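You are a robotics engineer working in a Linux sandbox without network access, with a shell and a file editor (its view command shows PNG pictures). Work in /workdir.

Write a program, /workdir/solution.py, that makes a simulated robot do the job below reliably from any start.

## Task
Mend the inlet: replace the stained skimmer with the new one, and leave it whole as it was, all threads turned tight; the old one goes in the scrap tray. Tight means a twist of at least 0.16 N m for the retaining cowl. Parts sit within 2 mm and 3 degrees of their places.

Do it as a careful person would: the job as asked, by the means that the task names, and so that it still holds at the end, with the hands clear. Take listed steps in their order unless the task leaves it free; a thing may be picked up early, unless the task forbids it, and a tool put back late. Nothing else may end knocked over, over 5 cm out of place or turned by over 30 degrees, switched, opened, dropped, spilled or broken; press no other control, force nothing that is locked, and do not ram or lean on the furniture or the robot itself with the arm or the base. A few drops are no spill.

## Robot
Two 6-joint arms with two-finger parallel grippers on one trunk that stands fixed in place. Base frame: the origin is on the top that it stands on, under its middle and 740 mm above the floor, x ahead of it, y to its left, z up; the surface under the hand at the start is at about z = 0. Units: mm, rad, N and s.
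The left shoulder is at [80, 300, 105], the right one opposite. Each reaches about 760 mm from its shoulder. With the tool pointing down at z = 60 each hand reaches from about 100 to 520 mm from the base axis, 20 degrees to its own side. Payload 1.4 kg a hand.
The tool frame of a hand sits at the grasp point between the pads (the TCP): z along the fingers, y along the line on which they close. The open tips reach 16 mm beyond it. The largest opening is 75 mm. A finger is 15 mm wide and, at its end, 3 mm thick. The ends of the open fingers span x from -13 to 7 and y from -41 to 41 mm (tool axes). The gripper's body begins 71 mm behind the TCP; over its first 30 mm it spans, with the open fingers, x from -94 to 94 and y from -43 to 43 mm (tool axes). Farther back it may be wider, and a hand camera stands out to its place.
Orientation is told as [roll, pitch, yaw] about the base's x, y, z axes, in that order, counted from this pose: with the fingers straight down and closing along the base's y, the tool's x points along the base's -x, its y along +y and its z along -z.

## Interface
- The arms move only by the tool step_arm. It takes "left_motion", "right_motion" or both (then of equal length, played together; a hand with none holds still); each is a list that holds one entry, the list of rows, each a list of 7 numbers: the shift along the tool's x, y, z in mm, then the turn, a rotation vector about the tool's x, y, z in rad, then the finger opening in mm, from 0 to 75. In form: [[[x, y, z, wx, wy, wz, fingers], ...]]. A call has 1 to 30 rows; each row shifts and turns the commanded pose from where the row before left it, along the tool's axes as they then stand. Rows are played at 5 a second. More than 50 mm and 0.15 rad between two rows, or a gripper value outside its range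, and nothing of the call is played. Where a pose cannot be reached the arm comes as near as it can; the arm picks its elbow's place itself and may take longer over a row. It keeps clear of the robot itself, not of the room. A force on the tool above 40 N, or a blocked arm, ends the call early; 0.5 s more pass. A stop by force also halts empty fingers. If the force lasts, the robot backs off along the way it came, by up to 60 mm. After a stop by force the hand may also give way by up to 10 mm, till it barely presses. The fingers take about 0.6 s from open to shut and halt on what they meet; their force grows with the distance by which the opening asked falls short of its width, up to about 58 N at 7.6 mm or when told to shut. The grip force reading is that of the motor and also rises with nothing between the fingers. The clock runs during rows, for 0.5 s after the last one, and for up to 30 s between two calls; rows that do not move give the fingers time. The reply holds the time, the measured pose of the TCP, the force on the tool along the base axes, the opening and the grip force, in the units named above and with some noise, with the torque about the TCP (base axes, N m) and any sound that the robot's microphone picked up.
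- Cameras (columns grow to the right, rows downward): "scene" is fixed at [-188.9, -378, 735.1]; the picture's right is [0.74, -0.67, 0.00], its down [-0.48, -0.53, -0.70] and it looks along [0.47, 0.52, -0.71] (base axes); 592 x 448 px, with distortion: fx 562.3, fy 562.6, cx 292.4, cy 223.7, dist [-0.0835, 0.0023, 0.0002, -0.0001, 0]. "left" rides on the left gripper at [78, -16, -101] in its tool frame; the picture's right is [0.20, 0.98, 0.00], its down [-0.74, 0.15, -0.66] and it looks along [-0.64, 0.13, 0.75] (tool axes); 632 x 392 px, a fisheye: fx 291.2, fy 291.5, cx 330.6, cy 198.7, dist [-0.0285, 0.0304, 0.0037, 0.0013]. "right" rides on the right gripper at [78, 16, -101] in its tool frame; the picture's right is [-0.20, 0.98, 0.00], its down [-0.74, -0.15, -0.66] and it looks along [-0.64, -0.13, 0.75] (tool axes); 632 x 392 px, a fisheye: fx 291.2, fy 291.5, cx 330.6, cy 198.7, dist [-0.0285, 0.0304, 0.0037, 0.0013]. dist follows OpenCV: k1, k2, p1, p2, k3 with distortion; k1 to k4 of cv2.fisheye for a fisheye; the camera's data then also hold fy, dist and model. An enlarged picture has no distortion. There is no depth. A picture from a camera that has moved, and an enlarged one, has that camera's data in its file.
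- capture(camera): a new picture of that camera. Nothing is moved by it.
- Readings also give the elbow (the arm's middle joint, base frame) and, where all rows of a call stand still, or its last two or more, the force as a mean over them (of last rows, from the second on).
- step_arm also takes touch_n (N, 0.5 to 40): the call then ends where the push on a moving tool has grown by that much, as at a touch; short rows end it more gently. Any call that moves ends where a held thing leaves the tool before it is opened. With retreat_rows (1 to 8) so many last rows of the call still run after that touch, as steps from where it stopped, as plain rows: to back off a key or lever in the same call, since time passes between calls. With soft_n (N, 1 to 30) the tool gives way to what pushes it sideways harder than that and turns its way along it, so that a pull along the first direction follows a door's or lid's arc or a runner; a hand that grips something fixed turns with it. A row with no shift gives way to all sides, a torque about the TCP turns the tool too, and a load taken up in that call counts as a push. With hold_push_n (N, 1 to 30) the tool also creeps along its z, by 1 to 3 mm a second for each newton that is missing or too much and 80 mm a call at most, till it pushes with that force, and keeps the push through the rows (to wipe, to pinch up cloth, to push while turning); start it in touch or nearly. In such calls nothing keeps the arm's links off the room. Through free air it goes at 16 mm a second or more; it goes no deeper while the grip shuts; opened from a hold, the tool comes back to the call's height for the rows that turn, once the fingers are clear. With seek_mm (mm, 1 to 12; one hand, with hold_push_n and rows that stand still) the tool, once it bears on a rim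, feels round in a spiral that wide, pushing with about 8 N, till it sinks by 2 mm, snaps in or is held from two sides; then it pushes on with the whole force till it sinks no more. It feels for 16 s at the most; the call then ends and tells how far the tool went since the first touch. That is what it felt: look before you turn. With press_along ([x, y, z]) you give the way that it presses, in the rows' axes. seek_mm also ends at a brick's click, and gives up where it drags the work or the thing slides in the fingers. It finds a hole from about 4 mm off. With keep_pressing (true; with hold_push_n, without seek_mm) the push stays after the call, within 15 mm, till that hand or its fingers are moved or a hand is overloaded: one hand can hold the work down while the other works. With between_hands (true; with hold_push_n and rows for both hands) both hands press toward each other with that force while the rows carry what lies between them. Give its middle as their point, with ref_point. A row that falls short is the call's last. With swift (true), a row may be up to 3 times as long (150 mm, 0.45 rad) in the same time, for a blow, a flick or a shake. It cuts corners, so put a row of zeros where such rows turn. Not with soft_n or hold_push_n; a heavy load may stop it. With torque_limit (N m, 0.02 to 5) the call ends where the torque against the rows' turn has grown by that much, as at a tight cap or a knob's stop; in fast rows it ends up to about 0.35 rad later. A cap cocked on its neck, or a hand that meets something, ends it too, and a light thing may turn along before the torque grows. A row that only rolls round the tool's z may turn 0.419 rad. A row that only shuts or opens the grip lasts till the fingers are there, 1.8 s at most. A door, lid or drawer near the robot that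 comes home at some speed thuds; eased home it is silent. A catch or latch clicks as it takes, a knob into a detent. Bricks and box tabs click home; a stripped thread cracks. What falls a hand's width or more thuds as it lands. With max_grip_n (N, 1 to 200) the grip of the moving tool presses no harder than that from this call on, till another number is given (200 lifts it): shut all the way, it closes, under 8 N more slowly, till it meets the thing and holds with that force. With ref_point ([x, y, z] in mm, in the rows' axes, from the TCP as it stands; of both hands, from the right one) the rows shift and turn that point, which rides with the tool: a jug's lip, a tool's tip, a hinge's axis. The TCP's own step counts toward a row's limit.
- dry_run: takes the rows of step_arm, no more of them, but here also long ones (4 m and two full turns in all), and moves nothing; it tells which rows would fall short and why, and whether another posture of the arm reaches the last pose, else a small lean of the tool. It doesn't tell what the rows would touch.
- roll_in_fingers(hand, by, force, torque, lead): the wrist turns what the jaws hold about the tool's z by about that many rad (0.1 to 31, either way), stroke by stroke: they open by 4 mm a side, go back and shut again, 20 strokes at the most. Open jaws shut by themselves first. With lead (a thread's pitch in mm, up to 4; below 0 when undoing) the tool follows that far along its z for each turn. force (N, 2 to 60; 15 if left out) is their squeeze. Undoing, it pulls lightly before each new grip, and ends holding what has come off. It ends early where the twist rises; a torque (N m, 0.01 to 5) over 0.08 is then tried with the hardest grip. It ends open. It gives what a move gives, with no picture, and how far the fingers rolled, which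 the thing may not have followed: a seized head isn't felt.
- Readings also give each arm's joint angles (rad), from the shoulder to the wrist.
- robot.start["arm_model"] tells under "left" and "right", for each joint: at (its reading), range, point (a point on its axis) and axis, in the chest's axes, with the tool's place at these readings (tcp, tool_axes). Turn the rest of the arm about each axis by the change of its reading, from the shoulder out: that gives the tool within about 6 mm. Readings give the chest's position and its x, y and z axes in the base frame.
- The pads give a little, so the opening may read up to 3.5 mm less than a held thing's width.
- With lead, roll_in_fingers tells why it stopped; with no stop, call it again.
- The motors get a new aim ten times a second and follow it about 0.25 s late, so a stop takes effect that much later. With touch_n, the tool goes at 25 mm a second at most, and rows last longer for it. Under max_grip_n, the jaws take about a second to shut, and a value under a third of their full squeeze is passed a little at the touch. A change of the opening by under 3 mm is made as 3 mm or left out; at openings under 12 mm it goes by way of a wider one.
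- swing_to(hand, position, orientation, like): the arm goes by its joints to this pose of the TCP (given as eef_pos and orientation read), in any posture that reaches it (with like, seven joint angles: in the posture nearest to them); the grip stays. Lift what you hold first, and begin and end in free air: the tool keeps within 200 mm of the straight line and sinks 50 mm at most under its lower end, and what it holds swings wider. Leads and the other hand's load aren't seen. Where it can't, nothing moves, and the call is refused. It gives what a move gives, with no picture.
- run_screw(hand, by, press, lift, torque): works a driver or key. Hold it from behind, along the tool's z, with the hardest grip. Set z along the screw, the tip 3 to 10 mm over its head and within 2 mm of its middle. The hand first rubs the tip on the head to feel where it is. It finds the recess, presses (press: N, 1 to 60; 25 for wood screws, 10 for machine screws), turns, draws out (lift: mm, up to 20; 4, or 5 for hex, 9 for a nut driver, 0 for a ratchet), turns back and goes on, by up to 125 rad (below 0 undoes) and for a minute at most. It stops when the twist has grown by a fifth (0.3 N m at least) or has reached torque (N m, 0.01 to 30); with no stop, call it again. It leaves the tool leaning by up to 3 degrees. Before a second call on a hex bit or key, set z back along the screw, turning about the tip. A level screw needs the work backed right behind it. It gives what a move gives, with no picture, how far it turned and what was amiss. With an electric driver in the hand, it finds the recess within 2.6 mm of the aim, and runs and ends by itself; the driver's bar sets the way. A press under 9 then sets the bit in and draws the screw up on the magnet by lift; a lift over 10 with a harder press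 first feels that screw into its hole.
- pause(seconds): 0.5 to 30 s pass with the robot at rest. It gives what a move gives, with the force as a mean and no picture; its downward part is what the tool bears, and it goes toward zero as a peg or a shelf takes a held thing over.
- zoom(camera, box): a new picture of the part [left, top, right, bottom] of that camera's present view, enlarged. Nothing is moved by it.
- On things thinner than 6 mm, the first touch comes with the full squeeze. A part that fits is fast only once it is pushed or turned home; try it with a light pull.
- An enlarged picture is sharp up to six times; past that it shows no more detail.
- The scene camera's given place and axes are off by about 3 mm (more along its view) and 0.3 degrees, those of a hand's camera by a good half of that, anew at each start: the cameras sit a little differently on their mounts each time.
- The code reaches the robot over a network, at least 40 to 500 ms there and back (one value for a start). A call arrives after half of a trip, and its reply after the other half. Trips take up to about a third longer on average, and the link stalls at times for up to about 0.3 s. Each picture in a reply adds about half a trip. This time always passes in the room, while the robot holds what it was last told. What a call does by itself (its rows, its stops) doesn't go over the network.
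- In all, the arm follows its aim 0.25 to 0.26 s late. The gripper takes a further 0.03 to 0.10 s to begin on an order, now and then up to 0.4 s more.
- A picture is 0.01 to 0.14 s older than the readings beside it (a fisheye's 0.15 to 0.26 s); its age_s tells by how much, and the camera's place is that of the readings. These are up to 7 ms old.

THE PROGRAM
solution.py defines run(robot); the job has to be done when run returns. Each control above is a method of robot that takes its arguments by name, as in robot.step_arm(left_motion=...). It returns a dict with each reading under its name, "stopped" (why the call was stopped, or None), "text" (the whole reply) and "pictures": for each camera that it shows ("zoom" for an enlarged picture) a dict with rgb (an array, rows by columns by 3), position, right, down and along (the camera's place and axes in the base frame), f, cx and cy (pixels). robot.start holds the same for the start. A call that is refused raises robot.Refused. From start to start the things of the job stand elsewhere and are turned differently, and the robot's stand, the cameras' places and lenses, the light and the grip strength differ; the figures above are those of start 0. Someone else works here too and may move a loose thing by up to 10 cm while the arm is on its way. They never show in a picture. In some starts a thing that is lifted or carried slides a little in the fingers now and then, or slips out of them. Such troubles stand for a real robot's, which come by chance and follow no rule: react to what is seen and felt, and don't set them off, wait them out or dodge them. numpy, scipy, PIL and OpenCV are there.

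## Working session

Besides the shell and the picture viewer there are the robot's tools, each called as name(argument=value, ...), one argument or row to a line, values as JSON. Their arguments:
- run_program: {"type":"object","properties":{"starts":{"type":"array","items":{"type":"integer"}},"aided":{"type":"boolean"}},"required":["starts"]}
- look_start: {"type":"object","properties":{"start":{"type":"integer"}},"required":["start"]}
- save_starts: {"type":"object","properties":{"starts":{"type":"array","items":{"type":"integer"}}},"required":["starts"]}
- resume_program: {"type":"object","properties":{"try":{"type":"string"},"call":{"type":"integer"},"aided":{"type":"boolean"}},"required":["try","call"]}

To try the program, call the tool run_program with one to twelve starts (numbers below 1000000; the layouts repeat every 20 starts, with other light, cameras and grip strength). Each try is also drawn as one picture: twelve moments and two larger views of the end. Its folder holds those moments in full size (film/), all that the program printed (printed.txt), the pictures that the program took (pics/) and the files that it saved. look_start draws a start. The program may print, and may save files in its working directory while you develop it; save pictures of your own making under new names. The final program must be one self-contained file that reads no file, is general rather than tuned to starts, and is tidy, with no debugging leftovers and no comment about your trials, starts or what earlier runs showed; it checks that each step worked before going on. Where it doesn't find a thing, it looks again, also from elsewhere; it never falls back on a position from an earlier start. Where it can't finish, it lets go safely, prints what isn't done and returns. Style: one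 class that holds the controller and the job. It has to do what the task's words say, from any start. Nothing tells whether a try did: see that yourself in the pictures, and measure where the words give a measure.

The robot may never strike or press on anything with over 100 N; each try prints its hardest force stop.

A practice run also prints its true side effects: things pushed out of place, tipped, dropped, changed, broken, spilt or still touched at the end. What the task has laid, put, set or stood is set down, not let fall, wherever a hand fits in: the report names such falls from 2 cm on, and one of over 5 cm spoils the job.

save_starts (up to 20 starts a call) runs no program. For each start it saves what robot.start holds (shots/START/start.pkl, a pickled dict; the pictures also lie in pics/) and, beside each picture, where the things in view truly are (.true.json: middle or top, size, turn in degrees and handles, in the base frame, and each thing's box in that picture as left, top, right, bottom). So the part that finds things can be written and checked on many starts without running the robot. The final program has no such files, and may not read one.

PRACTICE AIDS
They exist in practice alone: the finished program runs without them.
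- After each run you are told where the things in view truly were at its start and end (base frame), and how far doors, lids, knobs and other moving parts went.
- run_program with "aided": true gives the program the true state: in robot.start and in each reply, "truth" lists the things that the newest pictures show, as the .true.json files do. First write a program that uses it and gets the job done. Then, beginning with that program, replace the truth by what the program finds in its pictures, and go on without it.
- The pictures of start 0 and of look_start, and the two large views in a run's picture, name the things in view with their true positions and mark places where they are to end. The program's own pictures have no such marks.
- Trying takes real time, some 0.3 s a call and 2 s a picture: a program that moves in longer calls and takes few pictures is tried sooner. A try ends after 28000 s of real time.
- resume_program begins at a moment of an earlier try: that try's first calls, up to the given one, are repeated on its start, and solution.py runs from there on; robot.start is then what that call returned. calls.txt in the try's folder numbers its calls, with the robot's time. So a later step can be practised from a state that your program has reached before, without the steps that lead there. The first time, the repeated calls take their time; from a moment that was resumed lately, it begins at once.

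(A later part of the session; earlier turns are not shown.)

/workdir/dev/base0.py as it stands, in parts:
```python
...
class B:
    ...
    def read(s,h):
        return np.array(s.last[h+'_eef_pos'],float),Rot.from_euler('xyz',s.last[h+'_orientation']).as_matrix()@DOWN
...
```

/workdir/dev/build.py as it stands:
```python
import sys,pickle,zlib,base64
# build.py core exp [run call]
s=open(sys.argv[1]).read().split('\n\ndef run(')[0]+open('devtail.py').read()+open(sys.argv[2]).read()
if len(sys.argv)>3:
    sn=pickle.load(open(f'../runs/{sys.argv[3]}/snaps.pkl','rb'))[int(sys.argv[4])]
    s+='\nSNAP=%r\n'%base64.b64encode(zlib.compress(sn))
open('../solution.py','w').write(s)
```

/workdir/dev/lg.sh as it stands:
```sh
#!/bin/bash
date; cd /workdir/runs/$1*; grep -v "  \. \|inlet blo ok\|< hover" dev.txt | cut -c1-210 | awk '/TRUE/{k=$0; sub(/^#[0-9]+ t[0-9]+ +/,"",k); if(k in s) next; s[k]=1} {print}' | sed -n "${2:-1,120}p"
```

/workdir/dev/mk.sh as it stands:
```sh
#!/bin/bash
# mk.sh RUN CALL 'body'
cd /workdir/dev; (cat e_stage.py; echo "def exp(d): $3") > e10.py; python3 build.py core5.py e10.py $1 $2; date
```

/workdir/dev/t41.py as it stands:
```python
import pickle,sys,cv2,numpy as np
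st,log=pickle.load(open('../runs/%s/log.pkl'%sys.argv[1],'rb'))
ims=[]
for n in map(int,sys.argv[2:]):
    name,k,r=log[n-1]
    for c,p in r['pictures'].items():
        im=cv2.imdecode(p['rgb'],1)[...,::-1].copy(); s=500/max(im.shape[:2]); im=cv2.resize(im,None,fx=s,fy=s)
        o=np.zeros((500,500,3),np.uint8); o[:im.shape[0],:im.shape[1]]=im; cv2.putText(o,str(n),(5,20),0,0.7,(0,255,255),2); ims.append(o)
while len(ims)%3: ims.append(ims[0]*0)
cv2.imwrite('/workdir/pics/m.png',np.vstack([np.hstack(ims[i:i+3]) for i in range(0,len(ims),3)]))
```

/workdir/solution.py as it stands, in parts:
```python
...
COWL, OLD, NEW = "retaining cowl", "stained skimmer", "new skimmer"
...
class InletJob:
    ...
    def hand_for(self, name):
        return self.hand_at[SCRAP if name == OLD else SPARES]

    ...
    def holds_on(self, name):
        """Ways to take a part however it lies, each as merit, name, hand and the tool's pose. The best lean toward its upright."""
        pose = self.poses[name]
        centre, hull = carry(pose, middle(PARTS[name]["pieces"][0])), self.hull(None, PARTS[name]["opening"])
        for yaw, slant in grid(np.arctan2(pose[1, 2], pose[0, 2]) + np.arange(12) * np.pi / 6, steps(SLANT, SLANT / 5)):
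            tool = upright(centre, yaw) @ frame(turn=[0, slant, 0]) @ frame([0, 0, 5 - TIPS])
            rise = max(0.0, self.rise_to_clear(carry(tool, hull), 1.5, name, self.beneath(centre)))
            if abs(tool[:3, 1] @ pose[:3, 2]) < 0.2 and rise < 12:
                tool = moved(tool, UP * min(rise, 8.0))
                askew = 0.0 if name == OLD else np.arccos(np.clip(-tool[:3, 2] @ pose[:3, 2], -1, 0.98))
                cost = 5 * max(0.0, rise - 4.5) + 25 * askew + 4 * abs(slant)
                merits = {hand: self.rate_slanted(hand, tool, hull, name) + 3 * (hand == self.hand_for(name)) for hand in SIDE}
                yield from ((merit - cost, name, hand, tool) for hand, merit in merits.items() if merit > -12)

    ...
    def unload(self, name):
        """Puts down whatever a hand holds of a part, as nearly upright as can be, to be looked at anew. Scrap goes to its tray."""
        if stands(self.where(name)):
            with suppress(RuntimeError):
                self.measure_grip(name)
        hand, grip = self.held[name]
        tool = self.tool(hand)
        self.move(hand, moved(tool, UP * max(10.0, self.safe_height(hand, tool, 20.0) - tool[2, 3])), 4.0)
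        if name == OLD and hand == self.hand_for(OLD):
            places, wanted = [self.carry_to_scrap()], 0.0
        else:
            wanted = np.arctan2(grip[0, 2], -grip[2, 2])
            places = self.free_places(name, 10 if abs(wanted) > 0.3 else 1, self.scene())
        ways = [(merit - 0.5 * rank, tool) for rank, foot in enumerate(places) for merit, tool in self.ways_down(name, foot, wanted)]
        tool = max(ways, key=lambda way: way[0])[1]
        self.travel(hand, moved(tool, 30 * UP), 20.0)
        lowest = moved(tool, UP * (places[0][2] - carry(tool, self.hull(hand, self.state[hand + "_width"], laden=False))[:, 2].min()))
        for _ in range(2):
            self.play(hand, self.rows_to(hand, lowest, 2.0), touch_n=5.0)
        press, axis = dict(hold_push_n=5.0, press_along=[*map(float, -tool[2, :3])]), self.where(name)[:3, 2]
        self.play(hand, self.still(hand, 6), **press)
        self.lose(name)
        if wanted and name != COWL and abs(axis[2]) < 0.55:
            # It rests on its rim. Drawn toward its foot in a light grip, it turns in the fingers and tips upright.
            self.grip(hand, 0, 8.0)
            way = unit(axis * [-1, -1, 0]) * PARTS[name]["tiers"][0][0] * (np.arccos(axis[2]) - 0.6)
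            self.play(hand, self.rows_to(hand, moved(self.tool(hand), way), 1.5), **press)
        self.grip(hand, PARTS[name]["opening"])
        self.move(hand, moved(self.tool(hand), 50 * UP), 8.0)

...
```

run_program(
  starts=[84,85,86,87,88,89,90,91,92,93,94,95],
)

```text
start 84: the program ran to its end; ended at 586 s after 363 calls; force stops 0; side effects: none; picture: runs/036_start84/film.png
truly, at the start (base frame, mm): new skimmer middle [255.0, 168.0, 15.0], turned 124.0 degrees; gas cone middle [290.0, -10.0, 95.0], turned -90.0 degrees; retaining cowl middle [290.0, -10.0, 64.0], turned -90.0 degrees; scrap tray top [331.0, -199.0, 4.0], turned -111.0 degrees; yellow duster middle [408.0, 396.0, 17.0], its own corners [[301.0, 466.0, 1.0], [304.0, 364.0, 1.0], [497.0, 387.0, 1.0], [448.0, 505.0, 1.0]], 33% lying open; scrap tray middle [331.0, -199.0, 8.0], turned -111.0 degrees; spares tray middle [280.0, 154.0, 8.0], turned -88.0 degrees; ion inlet leaflet middle [548.0, 65.0, 133.0], turned -81.0 degrees; inlet block middle [290.0, -10.0, 24.0], turned -90.0 degrees
truly, at the end (base frame, mm): new skimmer middle [290.0, -10.0, 55.0], turned 128.0 degrees; gas cone middle [290.0, -10.0, 95.0], turned -94.0 degrees; retaining cowl middle [290.0, -10.0, 64.0], turned 12.0 degrees; stained skimmer middle [331.0, -200.0, 15.0], turned -89.0 degrees; scrap tray top [331.0, -199.0, 4.0], turned -111.0 degrees; scrap tray middle [331.0, -199.0, 8.0], turned -111.0 degrees; spares tray middle [280.0, 154.0, 8.0], turned -88.0 degrees; yellow duster middle [408.0, 396.0, 17.0], its own corners [[301.0, 466.0, 1.0], [304.0, 364.0, 1.0], [497.0, 387.0, 1.0], [448.0, 505.0, 1.0]], 33% lying open; inlet block middle [290.0, -10.0, 24.0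], turned -90.0 degrees; ion inlet leaflet middle [548.0, 65.0, 133.0], turned -81.0 degrees
The inlet is mended.

start 85: the program ran to its end; ended at 609 s after 379 calls; force stops 0; side effects: none; picture: runs/036_start85/film.png
truly, at the start (base frame, mm): new skimmer middle [223.0, 166.0, 15.0], turned 133.0 degrees; gas cone middle [240.0, -10.0, 95.0], turned -90.0 degrees; retaining cowl middle [240.0, -10.0, 64.0], turned -90.0 degrees; scrap tray top [228.0, -205.0, 4.0], turned -74.0 degrees; yellow duster middle [358.0, 396.0, 17.0], its own corners [[251.0, 466.0, 1.0], [254.0, 364.0, 1.0], [447.0, 387.0, 1.0], [398.0, 505.0, 1.0]], 33% lying open; scrap tray middle [228.0, -205.0, 8.0], turned -74.0 degrees; spares tray middle [237.0, 190.0, 8.0], turned -78.0 degrees; ion inlet leaflet middle [501.0, 20.0, 133.0], turned -84.0 degrees; inlet block middle [240.0, -10.0, 24.0], turned -90.0 degrees
truly, at the end (base frame, mm): new skimmer middle [240.0, -10.0, 55.0], turned 132.0 degrees; gas cone middle [240.0, -9.0, 95.0], turned -141.0 degrees; retaining cowl middle [240.0, -10.0, 64.0], turned 59.0 degrees; stained skimmer middle [228.0, -205.0, 15.0], turned -88.0 degrees; scrap tray top [228.0, -205.0, 4.0], turned -74.0 degrees; scrap tray middle [228.0, -205.0, 8.0], turned -74.0 degrees; spares tray middle [237.0, 190.0, 8.0], turned -78.0 degrees; yellow duster middle [358.0, 396.0, 17.0], its own corners [[251.0, 466.0, 1.0], [254.0, 364.0, 1.0], [447.0, 387.0, 1.0], [398.0, 505.0, 1.0]], 33% lying open; inlet block middle [240.0, -10.0, 24.0], turned -90.0 degrees; ion inlet leaflet middle [501.0, 20.0, 133.0], turned -84.0 degrees
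The inlet is mended.

start 86: the program ran to its end; ended at 657 s after 356 calls; force stops 0; side effects: none; picture: runs/036_start86/film.png
truly, at the start (base frame, mm): new skimmer middle [273.0, 264.0, 15.0], turned -59.0 degrees; gas cone middle [290.0, 90.0, 95.0], turned -90.0 degrees; retaining cowl middle [290.0, 90.0, 64.0], turned -90.0 degrees; scrap tray top [263.0, -126.0, 4.0], turned -56.0 degrees; spares tray middle [288.0, 282.0, 8.0], turned -116.0 degrees; yellow duster middle [408.0, 496.0, 17.0], its own corners [[301.0, 566.0, 1.0], [304.0, 464.0, 1.0], [497.0, 487.0, 1.0], [448.0, 605.0, 1.0]], 33% lying open; scrap tray middle [263.0, -126.0, 8.0], turned -56.0 degrees; ion inlet leaflet middle [548.0, 92.0, 133.0], turned -75.0 degrees; inlet block middle [290.0, 90.0, 24.0], turned -90.0 degrees
truly, at the end (base frame, mm): new skimmer middle [290.0, 90.0, 55.0], turned -65.0 degrees; gas cone middle [289.0, 90.0, 95.0], turned -81.0 degrees; retaining cowl middle [290.0, 90.0, 64.0], turned 12.0 degrees; stained skimmer middle [262.0, -127.0, 15.0], turned -59.0 degrees; scrap tray top [262.0, -126.0, 4.0], turned -56.0 degrees; spares tray middle [288.0, 282.0, 8.0], turned -116.0 degrees; scrap tray middle [262.0, -126.0, 8.0], turned -56.0 degrees; inlet block middle [290.0, 90.0, 24.0], turned -90.0 degrees; yellow duster middle [408.0, 496.0, 17.0], its own corners [[301.0, 566.0, 1.0], [304.0, 464.0, 1.0], [497.0, 487.0, 1.0], [448.0, 605.0, 1.0]], 33% lying open; ion inlet leaflet middle [548.0, 92.0, 133.0], turned -75.0 degrees
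The inlet is mended.

start 87: the program ran to its end; ended at 774 s after 360 calls; force stops 0; side effects: none; picture: runs/036_start87/film.png
truly, at the start (base frame, mm): new skimmer middle [246.0, 123.0, 15.0], turned -180.0 degrees; gas cone middle [290.0, -10.0, 95.0], turned -90.0 degrees; retaining cowl middle [290.0, -10.0, 64.0], turned -90.0 degrees; scrap tray top [305.0, -195.0, 4.0], turned -98.0 degrees; yellow duster middle [408.0, 396.0, 17.0], its own corners [[301.0, 466.0, 1.0], [304.0, 364.0, 1.0], [497.0, 387.0, 1.0], [448.0, 505.0, 1.0]], 33% lying open; scrap tray middle [305.0, -195.0, 8.0], turned -98.0 degrees; spares tray middle [237.0, 165.0, 8.0], turned -70.0 degrees; ion inlet leaflet middle [543.0, -39.0, 133.0], turned -80.0 degrees; inlet block middle [290.0, -10.0, 24.0], turned -90.0 degrees
truly, at the end (base frame, mm): new skimmer middle [290.0, -10.0, 55.0], turned 178.0 degrees; gas cone middle [290.0, -9.0, 95.0], turned -95.0 degrees; retaining cowl middle [290.0, -10.0, 64.0], turned 79.0 degrees; stained skimmer middle [304.0, -195.0, 15.0], turned -88.0 degrees; scrap tray top [305.0, -195.0, 4.0], turned -98.0 degrees; scrap tray middle [305.0, -195.0, 8.0], turned -98.0 degrees; spares tray middle [237.0, 165.0, 8.0], turned -70.0 degrees; yellow duster middle [408.0, 396.0, 17.0], its own corners [[301.0, 466.0, 1.0], [304.0, 364.0, 1.0], [497.0, 387.0, 1.0], [448.0, 505.0, 1.0]], 33% lying open; inlet block middle [290.0, -10.0, 24.0], turned -90.0 degrees; ion inlet leaflet middle [543.0, -39.0, 133.0], turned -80.0 degrees
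The inlet is mended.

start 88: the program ran to its end; ended at 615 s after 379 calls; force stops 0; side effects: none; picture: runs/036_start88/film.png
truly, at the start (base frame, mm): new skimmer middle [287.0, 160.0, 15.0], turned -33.0 degrees; gas cone middle [290.0, -10.0, 95.0], turned -90.0 degrees; retaining cowl middle [290.0, -10.0, 64.0], turned -90.0 degrees; scrap tray top [269.0, -187.0, 4.0], turned -105.0 degrees; yellow duster middle [408.0, 396.0, 17.0], its own corners [[301.0, 466.0, 1.0], [304.0, 364.0, 1.0], [497.0, 387.0, 1.0], [448.0, 505.0, 1.0]], 33% lying open; scrap tray middle [269.0, -187.0, 8.0], turned -105.0 degrees; spares tray middle [255.0, 196.0, 8.0], turned -76.0 degrees; ion inlet leaflet middle [492.0, 53.0, 133.0], turned -90.0 degrees; inlet block middle [290.0, -10.0, 24.0], turned -90.0 degrees
truly, at the end (base frame, mm): new skimmer middle [290.0, -10.0, 55.0], turned -31.0 degrees; white spacer ring middle [289.0, -10.0, 60.0], turned -115.0 degrees; gas cone middle [289.0, -10.0, 95.0], turned -114.0 degrees; retaining cowl middle [290.0, -10.0, 64.0], turned 23.0 degrees; stained skimmer middle [268.0, -188.0, 15.0], turned -93.0 degrees; scrap tray top [268.0, -187.0, 4.0], turned -105.0 degrees; spares tray middle [255.0, 196.0, 8.0], turned -76.0 degrees; scrap tray middle [268.0, -187.0, 8.0], turned -105.0 degrees; yellow duster middle [408.0, 396.0, 17.0], its own corners [[301.0, 466.0, 1.0], [304.0, 364.0, 1.0], [497.0, 387.0, 1.0], [448.0, 505.0, 1.0]], 33% lying open; inlet block middle [290.0, -10.0, 24.0], turned -90.0 degrees; ion inlet leaflet middle [492.0, 53.0, 133.0], turned -90.0 degrees
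Trying again: the retaining cowl is no longer where it was.
The inlet is mended.

start 89: the program ran to its end; ended at 617 s after 352 calls; force stops 0; side effects: none; picture: runs/036_start89/film.png
truly, at the start (base frame, mm): new skimmer middle [237.0, 140.0, 15.0], turned 24.0 degrees; gas cone middle [290.0, -10.0, 95.0], turned -90.0 degrees; retaining cowl middle [290.0, -10.0, 64.0], turned -90.0 degrees; scrap tray top [310.0, -172.0, 4.0], turned -72.0 degrees; yellow duster middle [408.0, 396.0, 17.0], its own corners [[301.0, 466.0, 1.0], [304.0, 364.0, 1.0], [497.0, 387.0, 1.0], [448.0, 505.0, 1.0]], 33% lying open; scrap tray middle [310.0, -172.0, 8.0], turned -72.0 degrees; spares tray middle [262.0, 150.0, 8.0], turned -116.0 degrees; ion inlet leaflet middle [500.0, -59.0, 133.0], turned -89.0 degrees; inlet block middle [290.0, -10.0, 24.0], turned -90.0 degrees
truly, at the end (base frame, mm): new skimmer middle [290.0, -10.0, 55.0], turned 28.0 degrees; gas cone middle [289.0, -9.0, 95.0], turned -93.0 degrees; retaining cowl middle [290.0, -10.0, 64.0], turned 10.0 degrees; stained skimmer middle [309.0, -174.0, 15.0], turned -92.0 degrees; scrap tray top [310.0, -174.0, 4.0], turned -72.0 degrees; scrap tray middle [310.0, -174.0, 8.0], turned -72.0 degrees; spares tray middle [262.0, 150.0, 8.0], turned -116.0 degrees; yellow duster middle [408.0, 396.0, 17.0], its own corners [[301.0, 466.0, 1.0], [304.0, 364.0, 1.0], [497.0, 387.0, 1.0], [448.0, 505.0, 1.0]], 33% lying open; inlet block middle [290.0, -10.0, 24.0], turned -90.0 degrees; ion inlet leaflet middle [500.0, -59.0, 133.0], turned -89.0 degrees
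The inlet is mended.

start 90: the program ran to its end; ended at 704 s after 378 calls; force stops 0; side effects: none; picture: runs/036_start90/film.png
truly, at the start (base frame, mm): new skimmer middle [278.0, 168.0, 15.0], turned -74.0 degrees; gas cone middle [290.0, -10.0, 95.0], turned -90.0 degrees; retaining cowl middle [290.0, -10.0, 64.0], turned -90.0 degrees; scrap tray top [279.0, -174.0, 4.0], turned -54.0 degrees; yellow duster middle [408.0, 396.0, 17.0], its own corners [[301.0, 466.0, 1.0], [304.0, 364.0, 1.0], [497.0, 387.0, 1.0], [448.0, 505.0, 1.0]], 33% lying open; scrap tray middle [279.0, -174.0, 8.0], turned -54.0 degrees; spares tray middle [285.0, 153.0, 8.0], turned -87.0 degrees; ion inlet leaflet middle [542.0, -79.0, 133.0], turned -90.0 degrees; inlet block middle [290.0, -10.0, 24.0], turned -90.0 degrees
truly, at the end (base frame, mm): new skimmer middle [290.0, -10.0, 55.0], turned -71.0 degrees; gas cone middle [289.0, -10.0, 95.0], turned -114.0 degrees; retaining cowl middle [290.0, -10.0, 64.0], turned 28.0 degrees; stained skimmer middle [278.0, -175.0, 15.0], turned -92.0 degrees; scrap tray top [279.0, -174.0, 4.0], turned -54.0 degrees; scrap tray middle [279.0, -174.0, 8.0], turned -54.0 degrees; spares tray middle [285.0, 150.0, 8.0], turned -87.0 degrees; yellow duster middle [408.0, 396.0, 17.0], its own corners [[301.0, 466.0, 1.0], [304.0, 364.0, 1.0], [497.0, 387.0, 1.0], [448.0, 505.0, 1.0]], 33% lying open; inlet block middle [290.0, -10.0, 24.0], turned -90.0 degrees; ion inlet leaflet middle [542.0, -79.0, 133.0], turned -90.0 degrees
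The inlet is mended.

start 91: the program ran to its end; ended at 604 s after 364 calls; force stops 0; side effects: none; picture: runs/036_start91/film.png
truly, at the start (base frame, mm): new skimmer middle [266.0, 146.0, 15.0], turned -1.0 degrees; gas cone middle [290.0, -10.0, 95.0], turned -90.0 degrees; retaining cowl middle [290.0, -10.0, 64.0], turned -90.0 degrees; scrap tray top [251.0, -214.0, 4.0], turned -91.0 degrees; yellow duster middle [408.0, 396.0, 17.0], its own corners [[301.0, 466.0, 1.0], [304.0, 364.0, 1.0], [497.0, 387.0, 1.0], [448.0, 505.0, 1.0]], 33% lying open; scrap tray middle [251.0, -214.0, 8.0], turned -91.0 degrees; spares tray middle [255.0, 167.0, 8.0], turned -74.0 degrees; ion inlet leaflet middle [494.0, -12.0, 133.0], turned -100.0 degrees; inlet block middle [290.0, -10.0, 24.0], turned -90.0 degrees
truly, at the end (base frame, mm): new skimmer middle [290.0, -10.0, 55.0], turned 0.0 degrees; gas cone middle [290.0, -9.0, 95.0], turned -94.0 degrees; retaining cowl middle [290.0, -10.0, 64.0], turned 80.0 degrees; stained skimmer middle [250.0, -215.0, 15.0], turned -95.0 degrees; scrap tray top [251.0, -214.0, 4.0], turned -91.0 degrees; scrap tray middle [251.0, -214.0, 8.0], turned -91.0 degrees; spares tray middle [255.0, 167.0, 8.0], turned -74.0 degrees; yellow duster middle [408.0, 396.0, 17.0], its own corners [[301.0, 466.0, 1.0], [304.0, 364.0, 1.0], [497.0, 387.0, 1.0], [448.0, 505.0, 1.0]], 33% lying open; inlet block middle [290.0, -10.0, 24.0], turned -90.0 degrees; ion inlet leaflet middle [494.0, -12.0, 133.0], turned -100.0 degrees
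The inlet is mended.

start 92: the program ran to its end; ended at 602 s after 366 calls; force stops 0; side effects: none; picture: runs/036_start92/film.png
truly, at the start (base frame, mm): new skimmer middle [283.0, 171.0, 15.0], turned 65.0 degrees; gas cone middle [290.0, 40.0, 95.0], turned -90.0 degrees; retaining cowl middle [290.0, 40.0, 64.0], turned -90.0 degrees; scrap tray top [230.0, -141.0, 4.0], turned -125.0 degrees; spares tray middle [261.0, 195.0, 8.0], turned -118.0 degrees; yellow duster middle [408.0, 446.0, 17.0], its own corners [[301.0, 516.0, 1.0], [304.0, 414.0, 1.0], [497.0, 437.0, 1.0], [448.0, 555.0, 1.0]], 33% lying open; scrap tray middle [230.0, -141.0, 8.0], turned -125.0 degrees; inlet block middle [290.0, 40.0, 24.0], turned -90.0 degrees; ion inlet leaflet middle [488.0, 53.0, 133.0], turned -86.0 degrees
truly, at the end (base frame, mm): new skimmer middle [290.0, 40.0, 55.0], turned 63.0 degrees; gas cone middle [289.0, 40.0, 95.0], turned -99.0 degrees; retaining cowl middle [290.0, 40.0, 64.0], turned 70.0 degrees; stained skimmer middle [231.0, -141.0, 15.0], turned -91.0 degrees; scrap tray top [230.0, -140.0, 4.0], turned -125.0 degrees; spares tray middle [260.0, 195.0, 8.0], turned -118.0 degrees; scrap tray middle [230.0, -140.0, 8.0], turned -125.0 degrees; yellow duster middle [408.0, 446.0, 17.0], its own corners [[301.0, 516.0, 1.0], [304.0, 414.0, 1.0], [497.0, 437.0, 1.0], [448.0, 555.0, 1.0]], 33% lying open; inlet block middle [290.0, 40.0, 24.0], turned -90.0 degrees; ion inlet leaflet middle [488.0, 53.0, 133.0], turned -86.0 degrees
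The inlet is mended.

start 93: the program ran to its end; ended at 686 s after 368 calls; force stops 0; side effects: none; picture: runs/036_start93/film.png
truly, at the start (base frame, mm): new skimmer middle [220.0, 289.0, 15.0], turned 95.0 degrees; gas cone middle [240.0, 40.0, 95.0], turned -90.0 degrees; retaining cowl middle [240.0, 40.0, 64.0], turned -90.0 degrees; scrap tray top [246.0, -101.0, 4.0], turned -98.0 degrees; ion inlet leaflet middle [482.0, 60.0, 133.0], turned -89.0 degrees; spares tray middle [208.0, 255.0, 8.0], turned -98.0 degrees; inlet block middle [240.0, 40.0, 24.0], turned -90.0 degrees; yellow duster middle [358.0, 446.0, 17.0], its own corners [[251.0, 516.0, 1.0], [254.0, 414.0, 1.0], [447.0, 437.0, 1.0], [398.0, 555.0, 1.0]], 33% lying open; scrap tray middle [246.0, -101.0, 8.0], turned -98.0 degrees
truly, at the end (base frame, mm): new skimmer middle [240.0, 40.0, 55.0], turned 98.0 degrees; gas cone middle [240.0, 40.0, 95.0], turned -124.0 degrees; retaining cowl middle [240.0, 40.0, 64.0], turned 59.0 degrees; stained skimmer middle [246.0, -103.0, 15.0], turned -90.0 degrees; scrap tray top [246.0, -103.0, 4.0], turned -98.0 degrees; spares tray middle [208.0, 255.0, 8.0], turned -98.0 degrees; scrap tray middle [246.0, -103.0, 8.0], turned -98.0 degrees; yellow duster middle [358.0, 446.0, 17.0], its own corners [[251.0, 516.0, 1.0], [254.0, 414.0, 1.0], [447.0, 437.0, 1.0], [398.0, 555.0, 1.0]], 33% lying open; inlet block middle [240.0, 40.0, 24.0], turned -90.0 degrees; ion inlet leaflet middle [482.0, 60.0, 133.0], turned -89.0 degrees
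The inlet is mended.

start 94: the program ran to its end; ended at 620 s after 375 calls; force stops 0; side effects: none; picture: runs/036_start94/film.png
truly, at the start (base frame, mm): new skimmer middle [258.0, 157.0, 15.0], turned -95.0 degrees; gas cone middle [290.0, -10.0, 95.0], turned -90.0 degrees; retaining cowl middle [290.0, -10.0, 64.0], turned -90.0 degrees; scrap tray top [280.0, -193.0, 4.0], turned -98.0 degrees; yellow duster middle [408.0, 396.0, 17.0], its own corners [[301.0, 466.0, 1.0], [304.0, 364.0, 1.0], [497.0, 387.0, 1.0], [448.0, 505.0, 1.0]], 33% lying open; scrap tray middle [280.0, -193.0, 8.0], turned -98.0 degrees; spares tray middle [258.0, 157.0, 8.0], turned -95.0 degrees; inlet block middle [290.0, -10.0, 24.0], turned -90.0 degrees; ion inlet leaflet middle [515.0, -55.0, 133.0], turned -103.0 degrees
truly, at the end (base frame, mm): new skimmer middle [290.0, -10.0, 55.0], turned -94.0 degrees; gas cone middle [290.0, -9.0, 95.0], turned -96.0 degrees; retaining cowl middle [290.0, -10.0, 64.0], turned 30.0 degrees; stained skimmer middle [279.0, -194.0, 15.0], turned -87.0 degrees; scrap tray top [280.0, -193.0, 4.0], turned -98.0 degrees; scrap tray middle [280.0, -193.0, 8.0], turned -98.0 degrees; spares tray middle [258.0, 157.0, 8.0], turned -95.0 degrees; yellow duster middle [408.0, 396.0, 17.0], its own corners [[301.0, 466.0, 1.0], [304.0, 364.0, 1.0], [497.0, 387.0, 1.0], [448.0, 505.0, 1.0]], 33% lying open; inlet block middle [290.0, -10.0, 24.0], turned -90.0 degrees; ion inlet leaflet middle [515.0, -55.0, 133.0], turned -103.0 degrees
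The inlet is mended.

start 95: the program ran to its end; ended at 657 s after 370 calls; force stops 0; side effects: none; picture: runs/036_start95/film.png
truly, at the start (base frame, mm): new skimmer middle [239.0, 143.0, 15.0], turned -105.0 degrees; gas cone middle [290.0, -10.0, 95.0], turned -90.0 degrees; retaining cowl middle [290.0, -10.0, 64.0], turned -90.0 degrees; scrap tray top [284.0, -156.0, 4.0], turned -99.0 degrees; yellow duster middle [408.0, 396.0, 17.0], its own corners [[301.0, 466.0, 1.0], [304.0, 364.0, 1.0], [497.0, 387.0, 1.0], [448.0, 505.0, 1.0]], 33% lying open; scrap tray middle [284.0, -156.0, 8.0], turned -99.0 degrees; spares tray middle [246.0, 169.0, 8.0], turned -94.0 degrees; ion inlet leaflet middle [489.0, 21.0, 133.0], turned -85.0 degrees; inlet block middle [290.0, -10.0, 24.0], turned -90.0 degrees
truly, at the end (base frame, mm): new skimmer middle [290.0, -10.0, 55.0], turned -113.0 degrees; gas cone middle [290.0, -10.0, 95.0], turned -92.0 degrees; retaining cowl middle [290.0, -10.0, 64.0], turned 12.0 degrees; stained skimmer middle [284.0, -157.0, 15.0], turned -87.0 degrees; scrap tray top [284.0, -156.0, 4.0], turned -99.0 degrees; spares tray middle [246.0, 169.0, 8.0], turned -94.0 degrees; scrap tray middle [284.0, -156.0, 8.0], turned -99.0 degrees; yellow duster middle [408.0, 396.0, 17.0], its own corners [[301.0, 466.0, 1.0], [304.0, 364.0, 1.0], [497.0, 387.0, 1.0], [448.0, 505.0, 1.0]], 33% lying open; inlet block middle [290.0, -10.0, 24.0], turned -90.0 degrees; ion inlet leaflet middle [489.0, 21.0, 133.0], turned -85.0 degrees
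The inlet is mended.
```

```bash
cd /workdir/dev; ls ../runs | tail -14; python3 scan.py 036 2>&1 | tail -30; grep -n "no longer\|!!" ../runs/036_start88/dev.txt | head
```

```text
034_start82
035_start40
036_start84
036_start85
036_start86
036_start87
036_start88
036_start89
036_start90
036_start91
036_start92
036_start93
036_start94
036_start95
036_start84 Fopen95 1.9 max 3.4 learn 1.7 {'inl': 0.88, 'scr': 0.94, 'spa': 0.75, 'new': 0.63, 'ret': 0.79, 'sta': 0.66} W 37.2 37.0 37.0 37.2 tw [0.04, 0.22, 0.32, 0.24, 0.27, 0.28, 0.34, 0.61] #363 t586 real 1266 cpu 87
      #34 t60   fit new skimm FAIL 0.18/31 [237.  172.1   4.9] d [ 6.5 10.2  0.9] tilt 1.5 yaw -0.0
      #35 t60   fit new skimm FAIL 0.09/17 [346.2 181.1  -3.1] d [ 5.4 -4.8 -3.1] tilt 1.2 yaw 0.0
      #36 t60   fit new skimm FAIL 0.08/15 [342.6 142.8   0.9] d [ 1.7 -3.1  0.9] tilt 1.7 yaw 0.0
      #37 t60   fit new skimm FAIL 0.07/12 [335.4 117.6   8.9] d [-5.5 -1.1  8.9] tilt 0.2 yaw 0.0
      #40 t64   fit new skimm FAIL 0.06/11 [341.2 179.5   5.6] d [ 0.3 -6.4  5.6] tilt 2.6 yaw 0.0
036_start85 Fopen95 2.0 max 2.9 learn 1.0 {'inl': 0.76, 'scr': 1.0, 'spa': 0.7, 'new': 0.68, 'ret': 0.8, 'sta': 0.7} W 37.3 37.0 37.0 37.3 tw [0.0, 0.24, 0.28, 0.32, 0.3, 0.28, 0.25, 0.56] #379 t609 real 1253 cpu 84
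036_start86 Fopen95 1.7 max 2.4 learn 1.8 {'inl': 0.8, 'scr': 1.0, 'spa': 0.71, 'new': 0.66, 'ret': 0.81, 'sta': 0.65} W 37.2 36.8 36.8 37.2 tw [-0.03, 0.21, 0.28, 0.3, 0.26, 0.28, 0.31, 0.45, 0.63] #356 t657 real 1333 cpu 84
036_start87 Fopen95 2.0 max 4.0 learn 1.5 {'inl': 0.79, 'scr': 0.88, 'spa': 0.76, 'new': 0.66, 'ret': 0.78, 'sta': 0.65} W 37.3 36.9 36.7 37.3 tw [0.0, 0.23, 0.3, 0.34, 0.25, 0.28, 0.5, 0.63] #360 t774 real 1429 cpu 87
      #30 t74   fit spares tr FAIL 0.48/33 [224.1 151.9   1.3] d [-2.9  0.9  1.3] tilt 0.0 yaw 20.9
036_start88 Fopen95 2.0 max 2.3 learn 2.2 {'inl': 0.81, 'scr': 0.9, 'spa': 0.72, 'new': 0.69, 'ret': 0.71, 'sta': 0.69} W 37.2 36.9 36.7 37.2 tw [0.03, 0.29, 0.26, 0.31, 0.31, 0.26, 0.38, 0.67] #379 t615 real 1309 cpu 94
      #30 t59   fit spares tr FAIL 0.43/36 [238.8 198.5   4.6] d [-6.2 11.5  4.6] tilt 0.0 yaw 14.6
      #258 t398   fit retaining FAIL 0.04/4 [163.3  59.   -5.5] d [-3.9  4.4 -6.7] tilt 1.2 yaw 23.9
      #258 t398 !! straddle RuntimeError('the retaining cowl is no longer where it was')
      #258 t398 !! screw_cowl RuntimeError('the retaining cowl is no longer where it was')
036_start89 Fopen95 2.1 max 3.4 learn 1.7 {'inl': 0.82, 'scr': 0.89, 'spa': 0.72, 'new': 0.66, 'ret': 0.76, 'sta': 0.65} W 37.4 37.0 36.6 37.4 tw [-0.02, 0.21, 0.26, 0.33, 0.3, 0.32, 0.24, 0.31, 0.62] #352 t617 real 1295 cpu 82
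036_start90 Fopen95 1.8 max 2.4 learn 1.9 {'inl': 0.8, 'scr': 0.98, 'spa': 0.76, 'new': 0.7, 'ret': 0.82, 'sta': 0.65} W 37.3 36.8 36.6 37.3 tw [0.02, 0.17, 0.26, 0.34, 0.31, 0.26, 0.31, 0.47, 0.56] #378 t704 real 1422 cpu 84
036_start91 Fopen95 1.9 max 2.3 learn 1.5 {'inl': 0.8, 'scr': 1.0, 'spa': 0.69, 'new': 0.66, 'ret': 0.79, 'sta': 0.62} W 37.1 36.8 36.4 37.1 tw [-0.06, 0.15, 0.24, 0.31, 0.3, 0.26, 0.24, 0.43, 0.6] #364 t604 real 1280 cpu 84
      #30 t58   fit spares tr FAIL 0.35/33 [250.  158.2  -1.9] d [ 5.  -4.8 -1.9] tilt 0.0 yaw 15.7
036_start92 Fopen95 2.3 max 11.2 learn 1.7 {'inl': 0.91, 'scr': 1.0, 'spa': 0.73, 'new': 0.64, 'ret': 0.76, 'sta': 0.65} W 37.3 36.8 36.8 37.3 tw [0.02, 0.24, 0.31, 0.28, 0.29, 0.49, 0.74] #366 t602 real 1225 cpu 87
036_start93 Fopen95 2.0 max 4.3 learn 1.2 {'inl': 0.79, 'scr': 0.9, 'spa': 0.79, 'new': 0.67, 'ret': 0.77, 'sta': 0.63} W 37.2 37.0 36.4 37.0 tw [0.09, 0.34, 0.27, 0.27, 0.3, 0.3, 0.45, 0.65] #368 t686 real 1420 cpu 84
036_start94 Fopen95 1.8 max 9.5 learn 1.6 {'inl': 0.86, 'scr': 0.88, 'spa': 0.73, 'new': 0.62, 'ret': 0.76, 'sta': 0.57} W 37.4 37.0 37.0 37.4 tw [-0.15, 0.19, 0.18, 0.25, 0.26, 0.28, 0.3, 0.4, 0.42, 0.63] #375 t620 real 1302 cpu 85
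      #30 t58   fit spares tr FAIL 0.38/31 [244.8 145.6   7.3] d [-6.2 -2.4  7.3] tilt 0.0 yaw -3.8
036_start95 Fopen95 2.1 max 3.0 learn 2.0 {'inl': 0.75, 'scr': 0.9, 'spa': 0.71, 'new': 0.64, 'ret': 0.79, 'sta': 0.66} W 37.2 36.9 36.6 37.2 tw [-0.12, 0.2, 0.3, 0.24, 0.32, 0.29, 0.24, 0.32, 0.58] #370 t657 real 1354 cpu 83
      #30 t62   fit spares tr FAIL 0.36/31 [247.1 156.8  -9. ] d [ 2.1 -6.2 -9. ] tilt 0.0 yaw 175.1
334:#258 t398 !! straddle RuntimeError('the retaining cowl is no longer where it was')
335:#258 t398 !! screw_cowl RuntimeError('the retaining cowl is no longer where it was')
```

View /workdir/runs/036_start88/film.png

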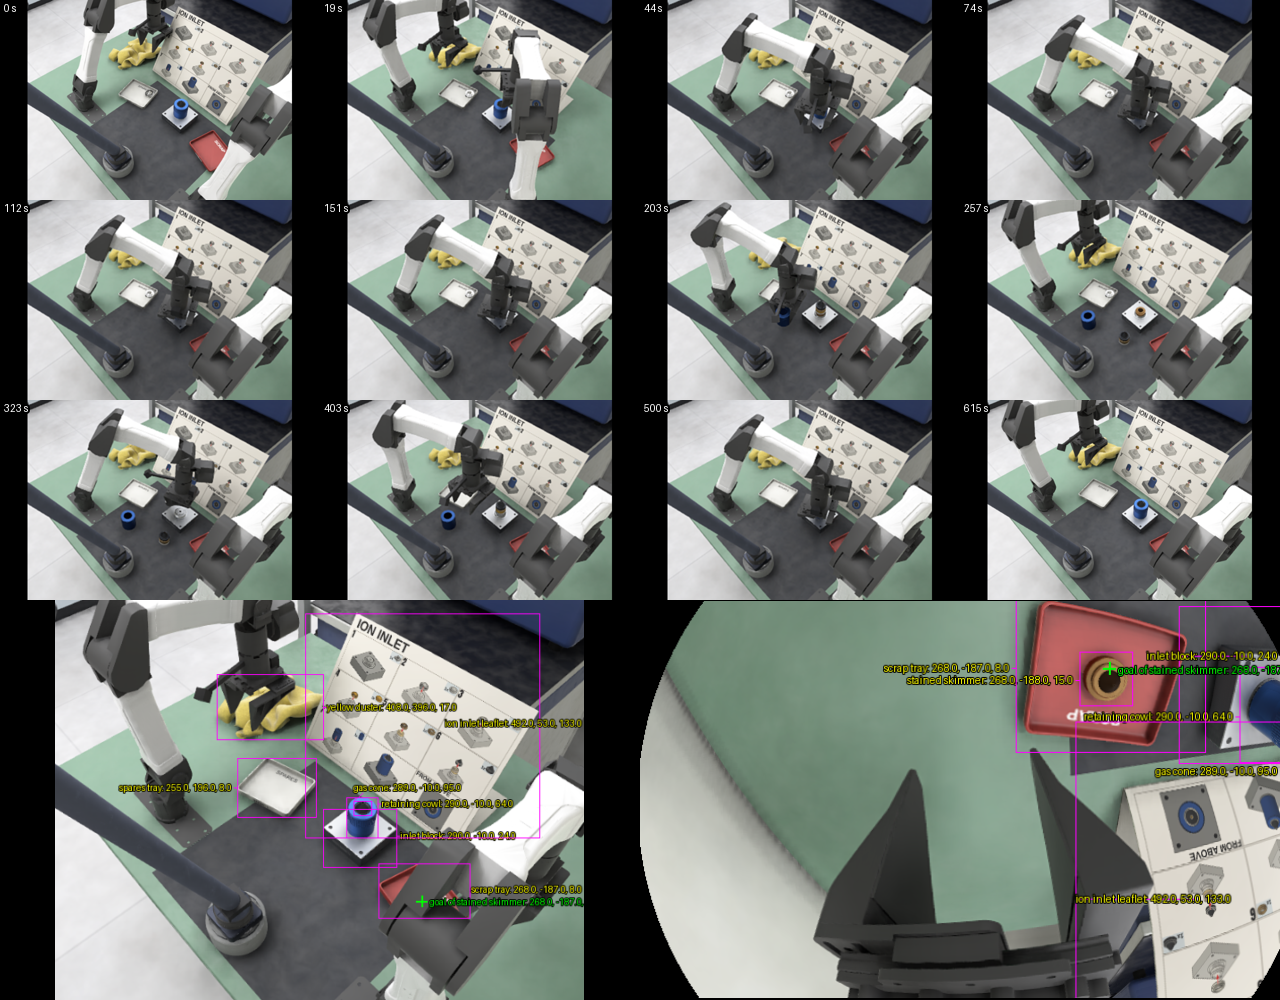

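```bash
cd /workdir/dev; sed -n 322,362p ../runs/036_start88/dev.txt | cut -c1-200; python3 t41.py 036_start88 258; grep -n "set_down retaining" -A16 ../runs/036_start88/dev.txt | cut -c1-200
```

```text
#250 t388   fit inlet blo ok 1.00/82 [290.6 -11.9  -1.3] d [ 0.6  0.6 -0.7] tilt 0.0 yaw 1.0
#251 t388   fit stack of  ok 0.73/124 [290.2 -12.1  51.6] d [-0.   0.2 -0. ] tilt 0.5 yaw -83.5
#252 t390   . 4 rows max_grip=200 l [289.5 -12.9  66.7] [ -0.1   0.1 -83.5] F [0.4, 1.2, 0.2] 0.01 w 54.3 0.1 q1.25
#253 t390   fit inlet blo ok 0.81/78 [290.3 -12.5  -1. ] d [-0.3 -0.6  0.3] tilt 0.0 yaw 1.0
#254 t390   fit stack of  ok 0.71/137 [289.9 -12.7  51.7] d [-0.4 -0.2 -0.3] tilt 0.6 yaw 1.0
#255 t394   . 8 rows touch_n=13.4 l [291.5 -12.9 114.4] [  0.   -0.1 -83.4] F [-0.2, 1.2, -0.1] 0.0 w 54.3 0.0 q1.44
#255 t394 > screw_cowl left
#255 t394 > straddle left retaining cowl
#256 t397   . 9 rows  l [166.1  56.4  90.6] [ -0.4   0.3 -86.7] F [0.3, -1.0, -0.1] 0.0 w 70.3 0.1 q1.17
#257 t398   . 2 rows  l [166.8  54.1  86.4] [ -0.   -0.2 -86.4] F [-1.1, 0.1, 1.0] -0.01 w 70.3 0.1 q1.15
#258 t398   fit retaining FAIL 0.04/4 [163.3  59.   -5.5] d [-3.9  4.4 -6.7] tilt 1.2 yaw 23.9
#258 t398 > lose retaining cowl
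#258 t398 !! straddle RuntimeError('the retaining cowl is no longer where it was')
#258 t398 !! screw_cowl RuntimeError('the retaining cowl is no longer where it was')
#258 t398 > recover
#258 t398 > seek
#258 t398 > hover left [167.24  54.58   1.18] 0.0
#259 t400   . 2 rows  l [167.3  53.4  89.2] [ -0.   -0.2 -86.4] F [0.5, 0.3, -0.9] 0.02 w 75.0 0.1 q1.16
#260 t404   . 14 rows  l [167.3  54.2 134.7] [ 0.1 -0.1  3.7] F [-0.3, 0.6, -0.7] 0.02 w 75.0 0.0 q1.33
#260 t404 < hover True
#261 t404   fit inlet blo ok 1.00/85 [293.  -10.9   1.6] d [2.7 1.6 2.6] tilt 0.2 yaw 1.1
#262 t404   scan retaining 0.97 [[130.0, 101.0, 0.0], [242.0, -139.0, 4.0], [292.0, -142.0, 4.0], [222.0, -104.0, 0.0]]
#262 t404   suspects retaining cowl [[129.0, 99.0, 34.0], [142.0, 120.0, 34.0]]
#264 t404   fit retaining ok 0.90/100 [131.1 101.5   0.8] d [-0.5 -0.3  0.6] tilt 0.1 yaw 0.0
#264 t404   FOUND retaining reta [131.0, 102.0, 29.0] t0 az0 loose
#264 t404   clues retaining cowl []
#264 t404 > check_inlet
#264 t404 > hover left [293.01 -10.87   1.56] 0.0
#265 t414   . 9 rows  l [292.  -10.9 136.7] [ 0.  -0.2  7.1] F [-0.3, 0.8, 0.0] 0.04 w 75.0 0.1 q1.49
#265 t414 < hover True
#266 t414   fit inlet blo ok 0.99/111 [292.3 -11.1  -1.6] d [-0.7 -0.2 -3.1] tilt 0.2 yaw 1.0
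#267 t414   fit stack of  ok 0.69/136 [291.2 -11.6  51.5] d [-1.1 -0.5  0.1] tilt 0.5 yaw 1.0
#267 t414 < check_inlet True
#267 t414 > screw_cowl left
#267 t414 > straddle left retaining cowl
#268 t418   . 12 rows  l [131.8 102.   88.8] [-0.3  0.1  9.7] F [0.3, -1.3, 0.2] -0.01 w 69.9 0.0 q1.17
#269 t419   . 2 rows  l [130.5 103.1  85.8] [ 0.1  0.2 10.2] F [0.5, 0.1, 1.0] -0.01 w 69.9 0.0 q1.16
#270 t419   fit retaining ok 0.71/80 [130.4 100.6   1.2] d [-0.7 -0.9  0.4] tilt 0.4 yaw -0.0
#271 t423   . 8 rows touch_n=13.4 l [130.5  99.3  37.1] [ 0.   0.2 10.2] F [0.8, 0.6, -0.2] 0.02 w 69.9 0.0 q0.95
#272 t424   . 2 rows touch_n=13.4 l [130.1 100.2  35.6] [ 0.  -0.3  9.7] F [0.0, -0.5, -0.2] -0.02 w 69.9 0.0 q0.94
#273 t424   fit retaining ok 0.89/95 [130.5 100.6   1.2] d [ 0.1 -0.   0.1] tilt 0.4 yaw -0.0
158:#106 t197 > set_down retaining cowl [167.66  54.28   0.  ]
159-#107 t203   . 19 rows  l [164.7  53.7  63. ] [ 0.   0.3 24.2] F [0.4, -0.2, -0.9] 0.0 w 52.6 52.0 q1.04
160-#108 t204   . 4 rows touch_n=13.4 l [167.3  53.   49.9] [-0.5  0.1 24. ] F [0.0, 0.3, -0.9] 0.02 w 52.6 51.5 q0.98
161-#109 t204   fit retaining ok 0.97/85 [168.4  53.5  26.9] d [-0.  0.  0.] tilt 0.4 yaw 24.0
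162-#110 t207   . 9 rows touch_n=13.4 l [166.6  54.   27.4] [-0.1  0.2 23.7] F [-0.1, 0.3, 0.1] 0.0 w 52.6 51.5 q0.89
163-#111 t209   . 8 rows touch_n=5 l [166.4  54.3  24. ] [-0.   0.3 23.8] F [0.0, 0.1, -0.3] 0.01 w 52.6 51.4 q0.88
164-#112 t211   . 6 rows hold_pus=5 l [166.4  54.2  23.8] [-0.   0.4 23.7] F [-1.3, 1.4, 2.8] -0.02 w 52.6 51.6 q0.88
165-#113 t212   . 4 rows max_grip=200 l [166.4  53.8  23.1] [ 0.   0.4 23.7] F [-1.2, 0.4, 0.1] -0.01 w 69.5 0.1 q0.88
166-#114 t212   fit retaining ok 0.94/97 [167.2  54.6   1.2] d [-0.4  0.3  1.2] tilt 0.2 yaw 23.9
167-#115 t216   . 9 rows touch_n=13.4 l [166.9  53.6  79.5] [-0.4  0.3 23.7] F [-0.1, -0.9, 0.0] 0.01 w 69.5 0.1 q1.10
168-#115 t216 > remove_stack
169-#115 t216 > straddle left spacer ring + sampling cone + insulator ring + gas cone
170-#116 t217   . 2 rows  l [167.   53.5  89.9] [-0.4  0.3 23.9] F [0.4, 1.2, -0.9] 0.0 w 53.6 0.1 q1.15
171-#117 t219   . 9 rows  l [291.2 -13.3 139.5] [-0.3 -0.2 31. ] F [-0.7, 0.8, -0.7] 0.02 w 53.6 0.0 q1.46
172-#118 t219   fit inlet blo ok 0.98/97 [292.1 -11.2  -1. ] d [ 0.9  0.4 -0.5] tilt 0.1 yaw 1.1
173-#119 t223   . 9 rows touch_n=13.4 l [291.9  -9.3  81.9] [ 0.2 -0.1 31.2] F [0.3, -0.3, -0.3] 0.03 w 53.6 0.0 q1.23
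174-#120 t224   . 2 rows touch_n=13.4 l [292.1 -11.2  82. ] [ 0.2 -0.2 31.1] F [-0.9, 1.1, -0.1] 0.01 w 53.6 0.2 q1.23
```

View /workdir/runs/036_start88/s0258.jpg

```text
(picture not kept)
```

```bash
cd /workdir/dev; tail -3 e10.py; ./lg.sh 035 1,60; head -5 ../runs/035_start40/calls.txt; grep -n "^ *16[5-9]\|^ *17[01]" ../runs/035_start40/calls.txt | cut -c1-200
```

```text
    d.truth(); d.let_go()
def exp(d): 
    finish(d,[d.scrap_skimmer])
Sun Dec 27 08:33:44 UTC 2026
#169 t316 > recover
#169 t316 > seek
#169 t316 > take_up stained skimmer right [287. -81.  24.] yaw 98 slant -9
#173 t330 > lose stained skimmer
#175 t334 > unload stained skimmer
#178 t341   fit scrap tra ok 1.00/48 [ 273.3 -167.2    0.1] d [-1.9 -7.3 -0.7] tilt 0.0 yaw 83.6 true [273.0, -174.0] 0.0 0 -98.0
#183 t352 > lose stained skimmer
#185 t356 > seek
#185 t356 > hover right [ 274.79 -167.31   13.79] -0.0
#190 t359   fit scrap tra ok 1.00/64 [ 273.6 -167.5    0.5] d [ 0.2 -0.3  0.4] tilt 0.0 yaw 83.9 true [273.0, -174.0] 0.0 0 -98.0
#190 t359   FOUND stained s stai [281.0, -168.0, 11.0] t0 az0 loose
#190 t359    TRUE new skimmer [265.0, 184.0, 15.0] tilt 0
#190 t359    TRUE white spacer ring [145.0, -76.0, 7.0] tilt 0
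#190 t359    TRUE sampling cone [145.0, -76.0, 20.0] tilt 0
#190 t359    TRUE beige insulator ring [145.0, -76.0, 25.0] tilt 0
#190 t359    TRUE gas cone [145.0, -76.0, 42.0] tilt 0
#190 t359    TRUE retaining cowl [166.0, 12.0, 29.0] tilt 0
#190 t359    TRUE stained skimmer [275.0, -175.0, 14.0] tilt 146
#190 t359 > check_inlet
#190 t359 < check_inlet True
#190 t359 > scrap_skimmer
#190 t359 > let_go
#191 t363 real 376 cpu 5
1 0.2 s capture
2 4.8 s step_arm
3 7.1 s step_arm
4 10.1 s step_arm
5 10.2 s zoom
165:165 316.5 s zoom
166:166 317.0 s capture
167:167 317.1 s zoom
168:168 317.5 s zoom
169:169 317.8 s zoom
170:170 323.3 s step_arm
171:171 326.9 s step_arm
```

```bash
cd /workdir/dev; cat > noscrap.py <<'E'
s=open('/workdir/solution.py').read()
for a,b in (('if name == OLD and hand == self.hand_for(OLD):','if False:'),('askew = 0.0 if name == OLD else','askew = 0.0 if False else')):
    assert s.count(a)==1,a
    s=s.replace(a,b)
open('/workdir/solution.py','w').write(s)
E
./mk.sh 027_start40 169 'finish(d,[d.scrap_skimmer])'; python3 noscrap.py
```

```text
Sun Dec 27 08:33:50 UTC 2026
```

resume_program(
  try="027_start40",
  call=169,
  aided=true,
)

```text
start 40: the program ran to its end; ended at 1021 s after 328 calls; force stops 0; side effects: none; picture: runs/037_start40/film.png
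truly, at the start (base frame, mm): new skimmer middle [265.0, 184.0, 15.0], turned -12.0 degrees; gas cone middle [290.0, -10.0, 95.0], turned -90.0 degrees; retaining cowl middle [290.0, -10.0, 64.0], turned -90.0 degrees; scrap tray top [274.0, -166.0, 4.0], turned -98.0 degrees; yellow duster middle [408.0, 396.0, 17.0], its own corners [[301.0, 466.0, 1.0], [304.0, 364.0, 1.0], [497.0, 387.0, 1.0], [448.0, 505.0, 1.0]], 33% lying open; scrap tray middle [274.0, -166.0, 8.0], turned -98.0 degrees; spares tray middle [260.0, 166.0, 8.0], turned -81.0 degrees; ion inlet leaflet middle [533.0, -14.0, 133.0], turned -107.0 degrees; inlet block middle [290.0, -10.0, 24.0], turned -90.0 degrees
truly, at the end (base frame, mm): new skimmer middle [265.0, 184.0, 15.0], turned -12.0 degrees; white spacer ring middle [145.0, -76.0, 7.0], turned -88.0 degrees; sampling cone middle [145.0, -76.0, 20.0], turned -88.0 degrees; beige insulator ring middle [145.0, -76.0, 25.0], turned -88.0 degrees; gas cone middle [145.0, -76.0, 42.0], turned -88.0 degrees; retaining cowl middle [166.0, 12.0, 29.0], turned -36.0 degrees; stained skimmer middle [322.0, -153.0, 15.0], turned -75.0 degrees; scrap tray top [322.0, -153.0, 4.0], turned -99.0 degrees; spares tray middle [260.0, 166.0, 8.0], turned -81.0 degrees; scrap tray middle [322.0, -153.0, 8.0], turned -99.0 degrees; yellow duster middle [408.0, 396.0, 17.0], its own corners [[301.0, 466.0, 1.0], [304.0, 364.0, 1.0], [497.0, 387.0, 1.0], [448.0, 505.0, 1.0]], 33% lying open; inlet block middle [290.0, -10.0, 24.0], turned -90.0 degrees; ion inlet leaflet middle [537.0, -15.0, 133.0], turned -106.0 degrees
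Trying again: the left hand does not get to [ 213. -139.   59.].
Trying again: the stained skimmer slipped out of the fingers.
Trying again: the right hand does not get to [ 206. -150.   56.].
Trying again: the right hand does not get to [ 187. -136.   56.].
Trying again: the right hand does not get to [ 187. -136.   56.].
Trying again: the right hand does not get to [ 187. -136.   56.].
```

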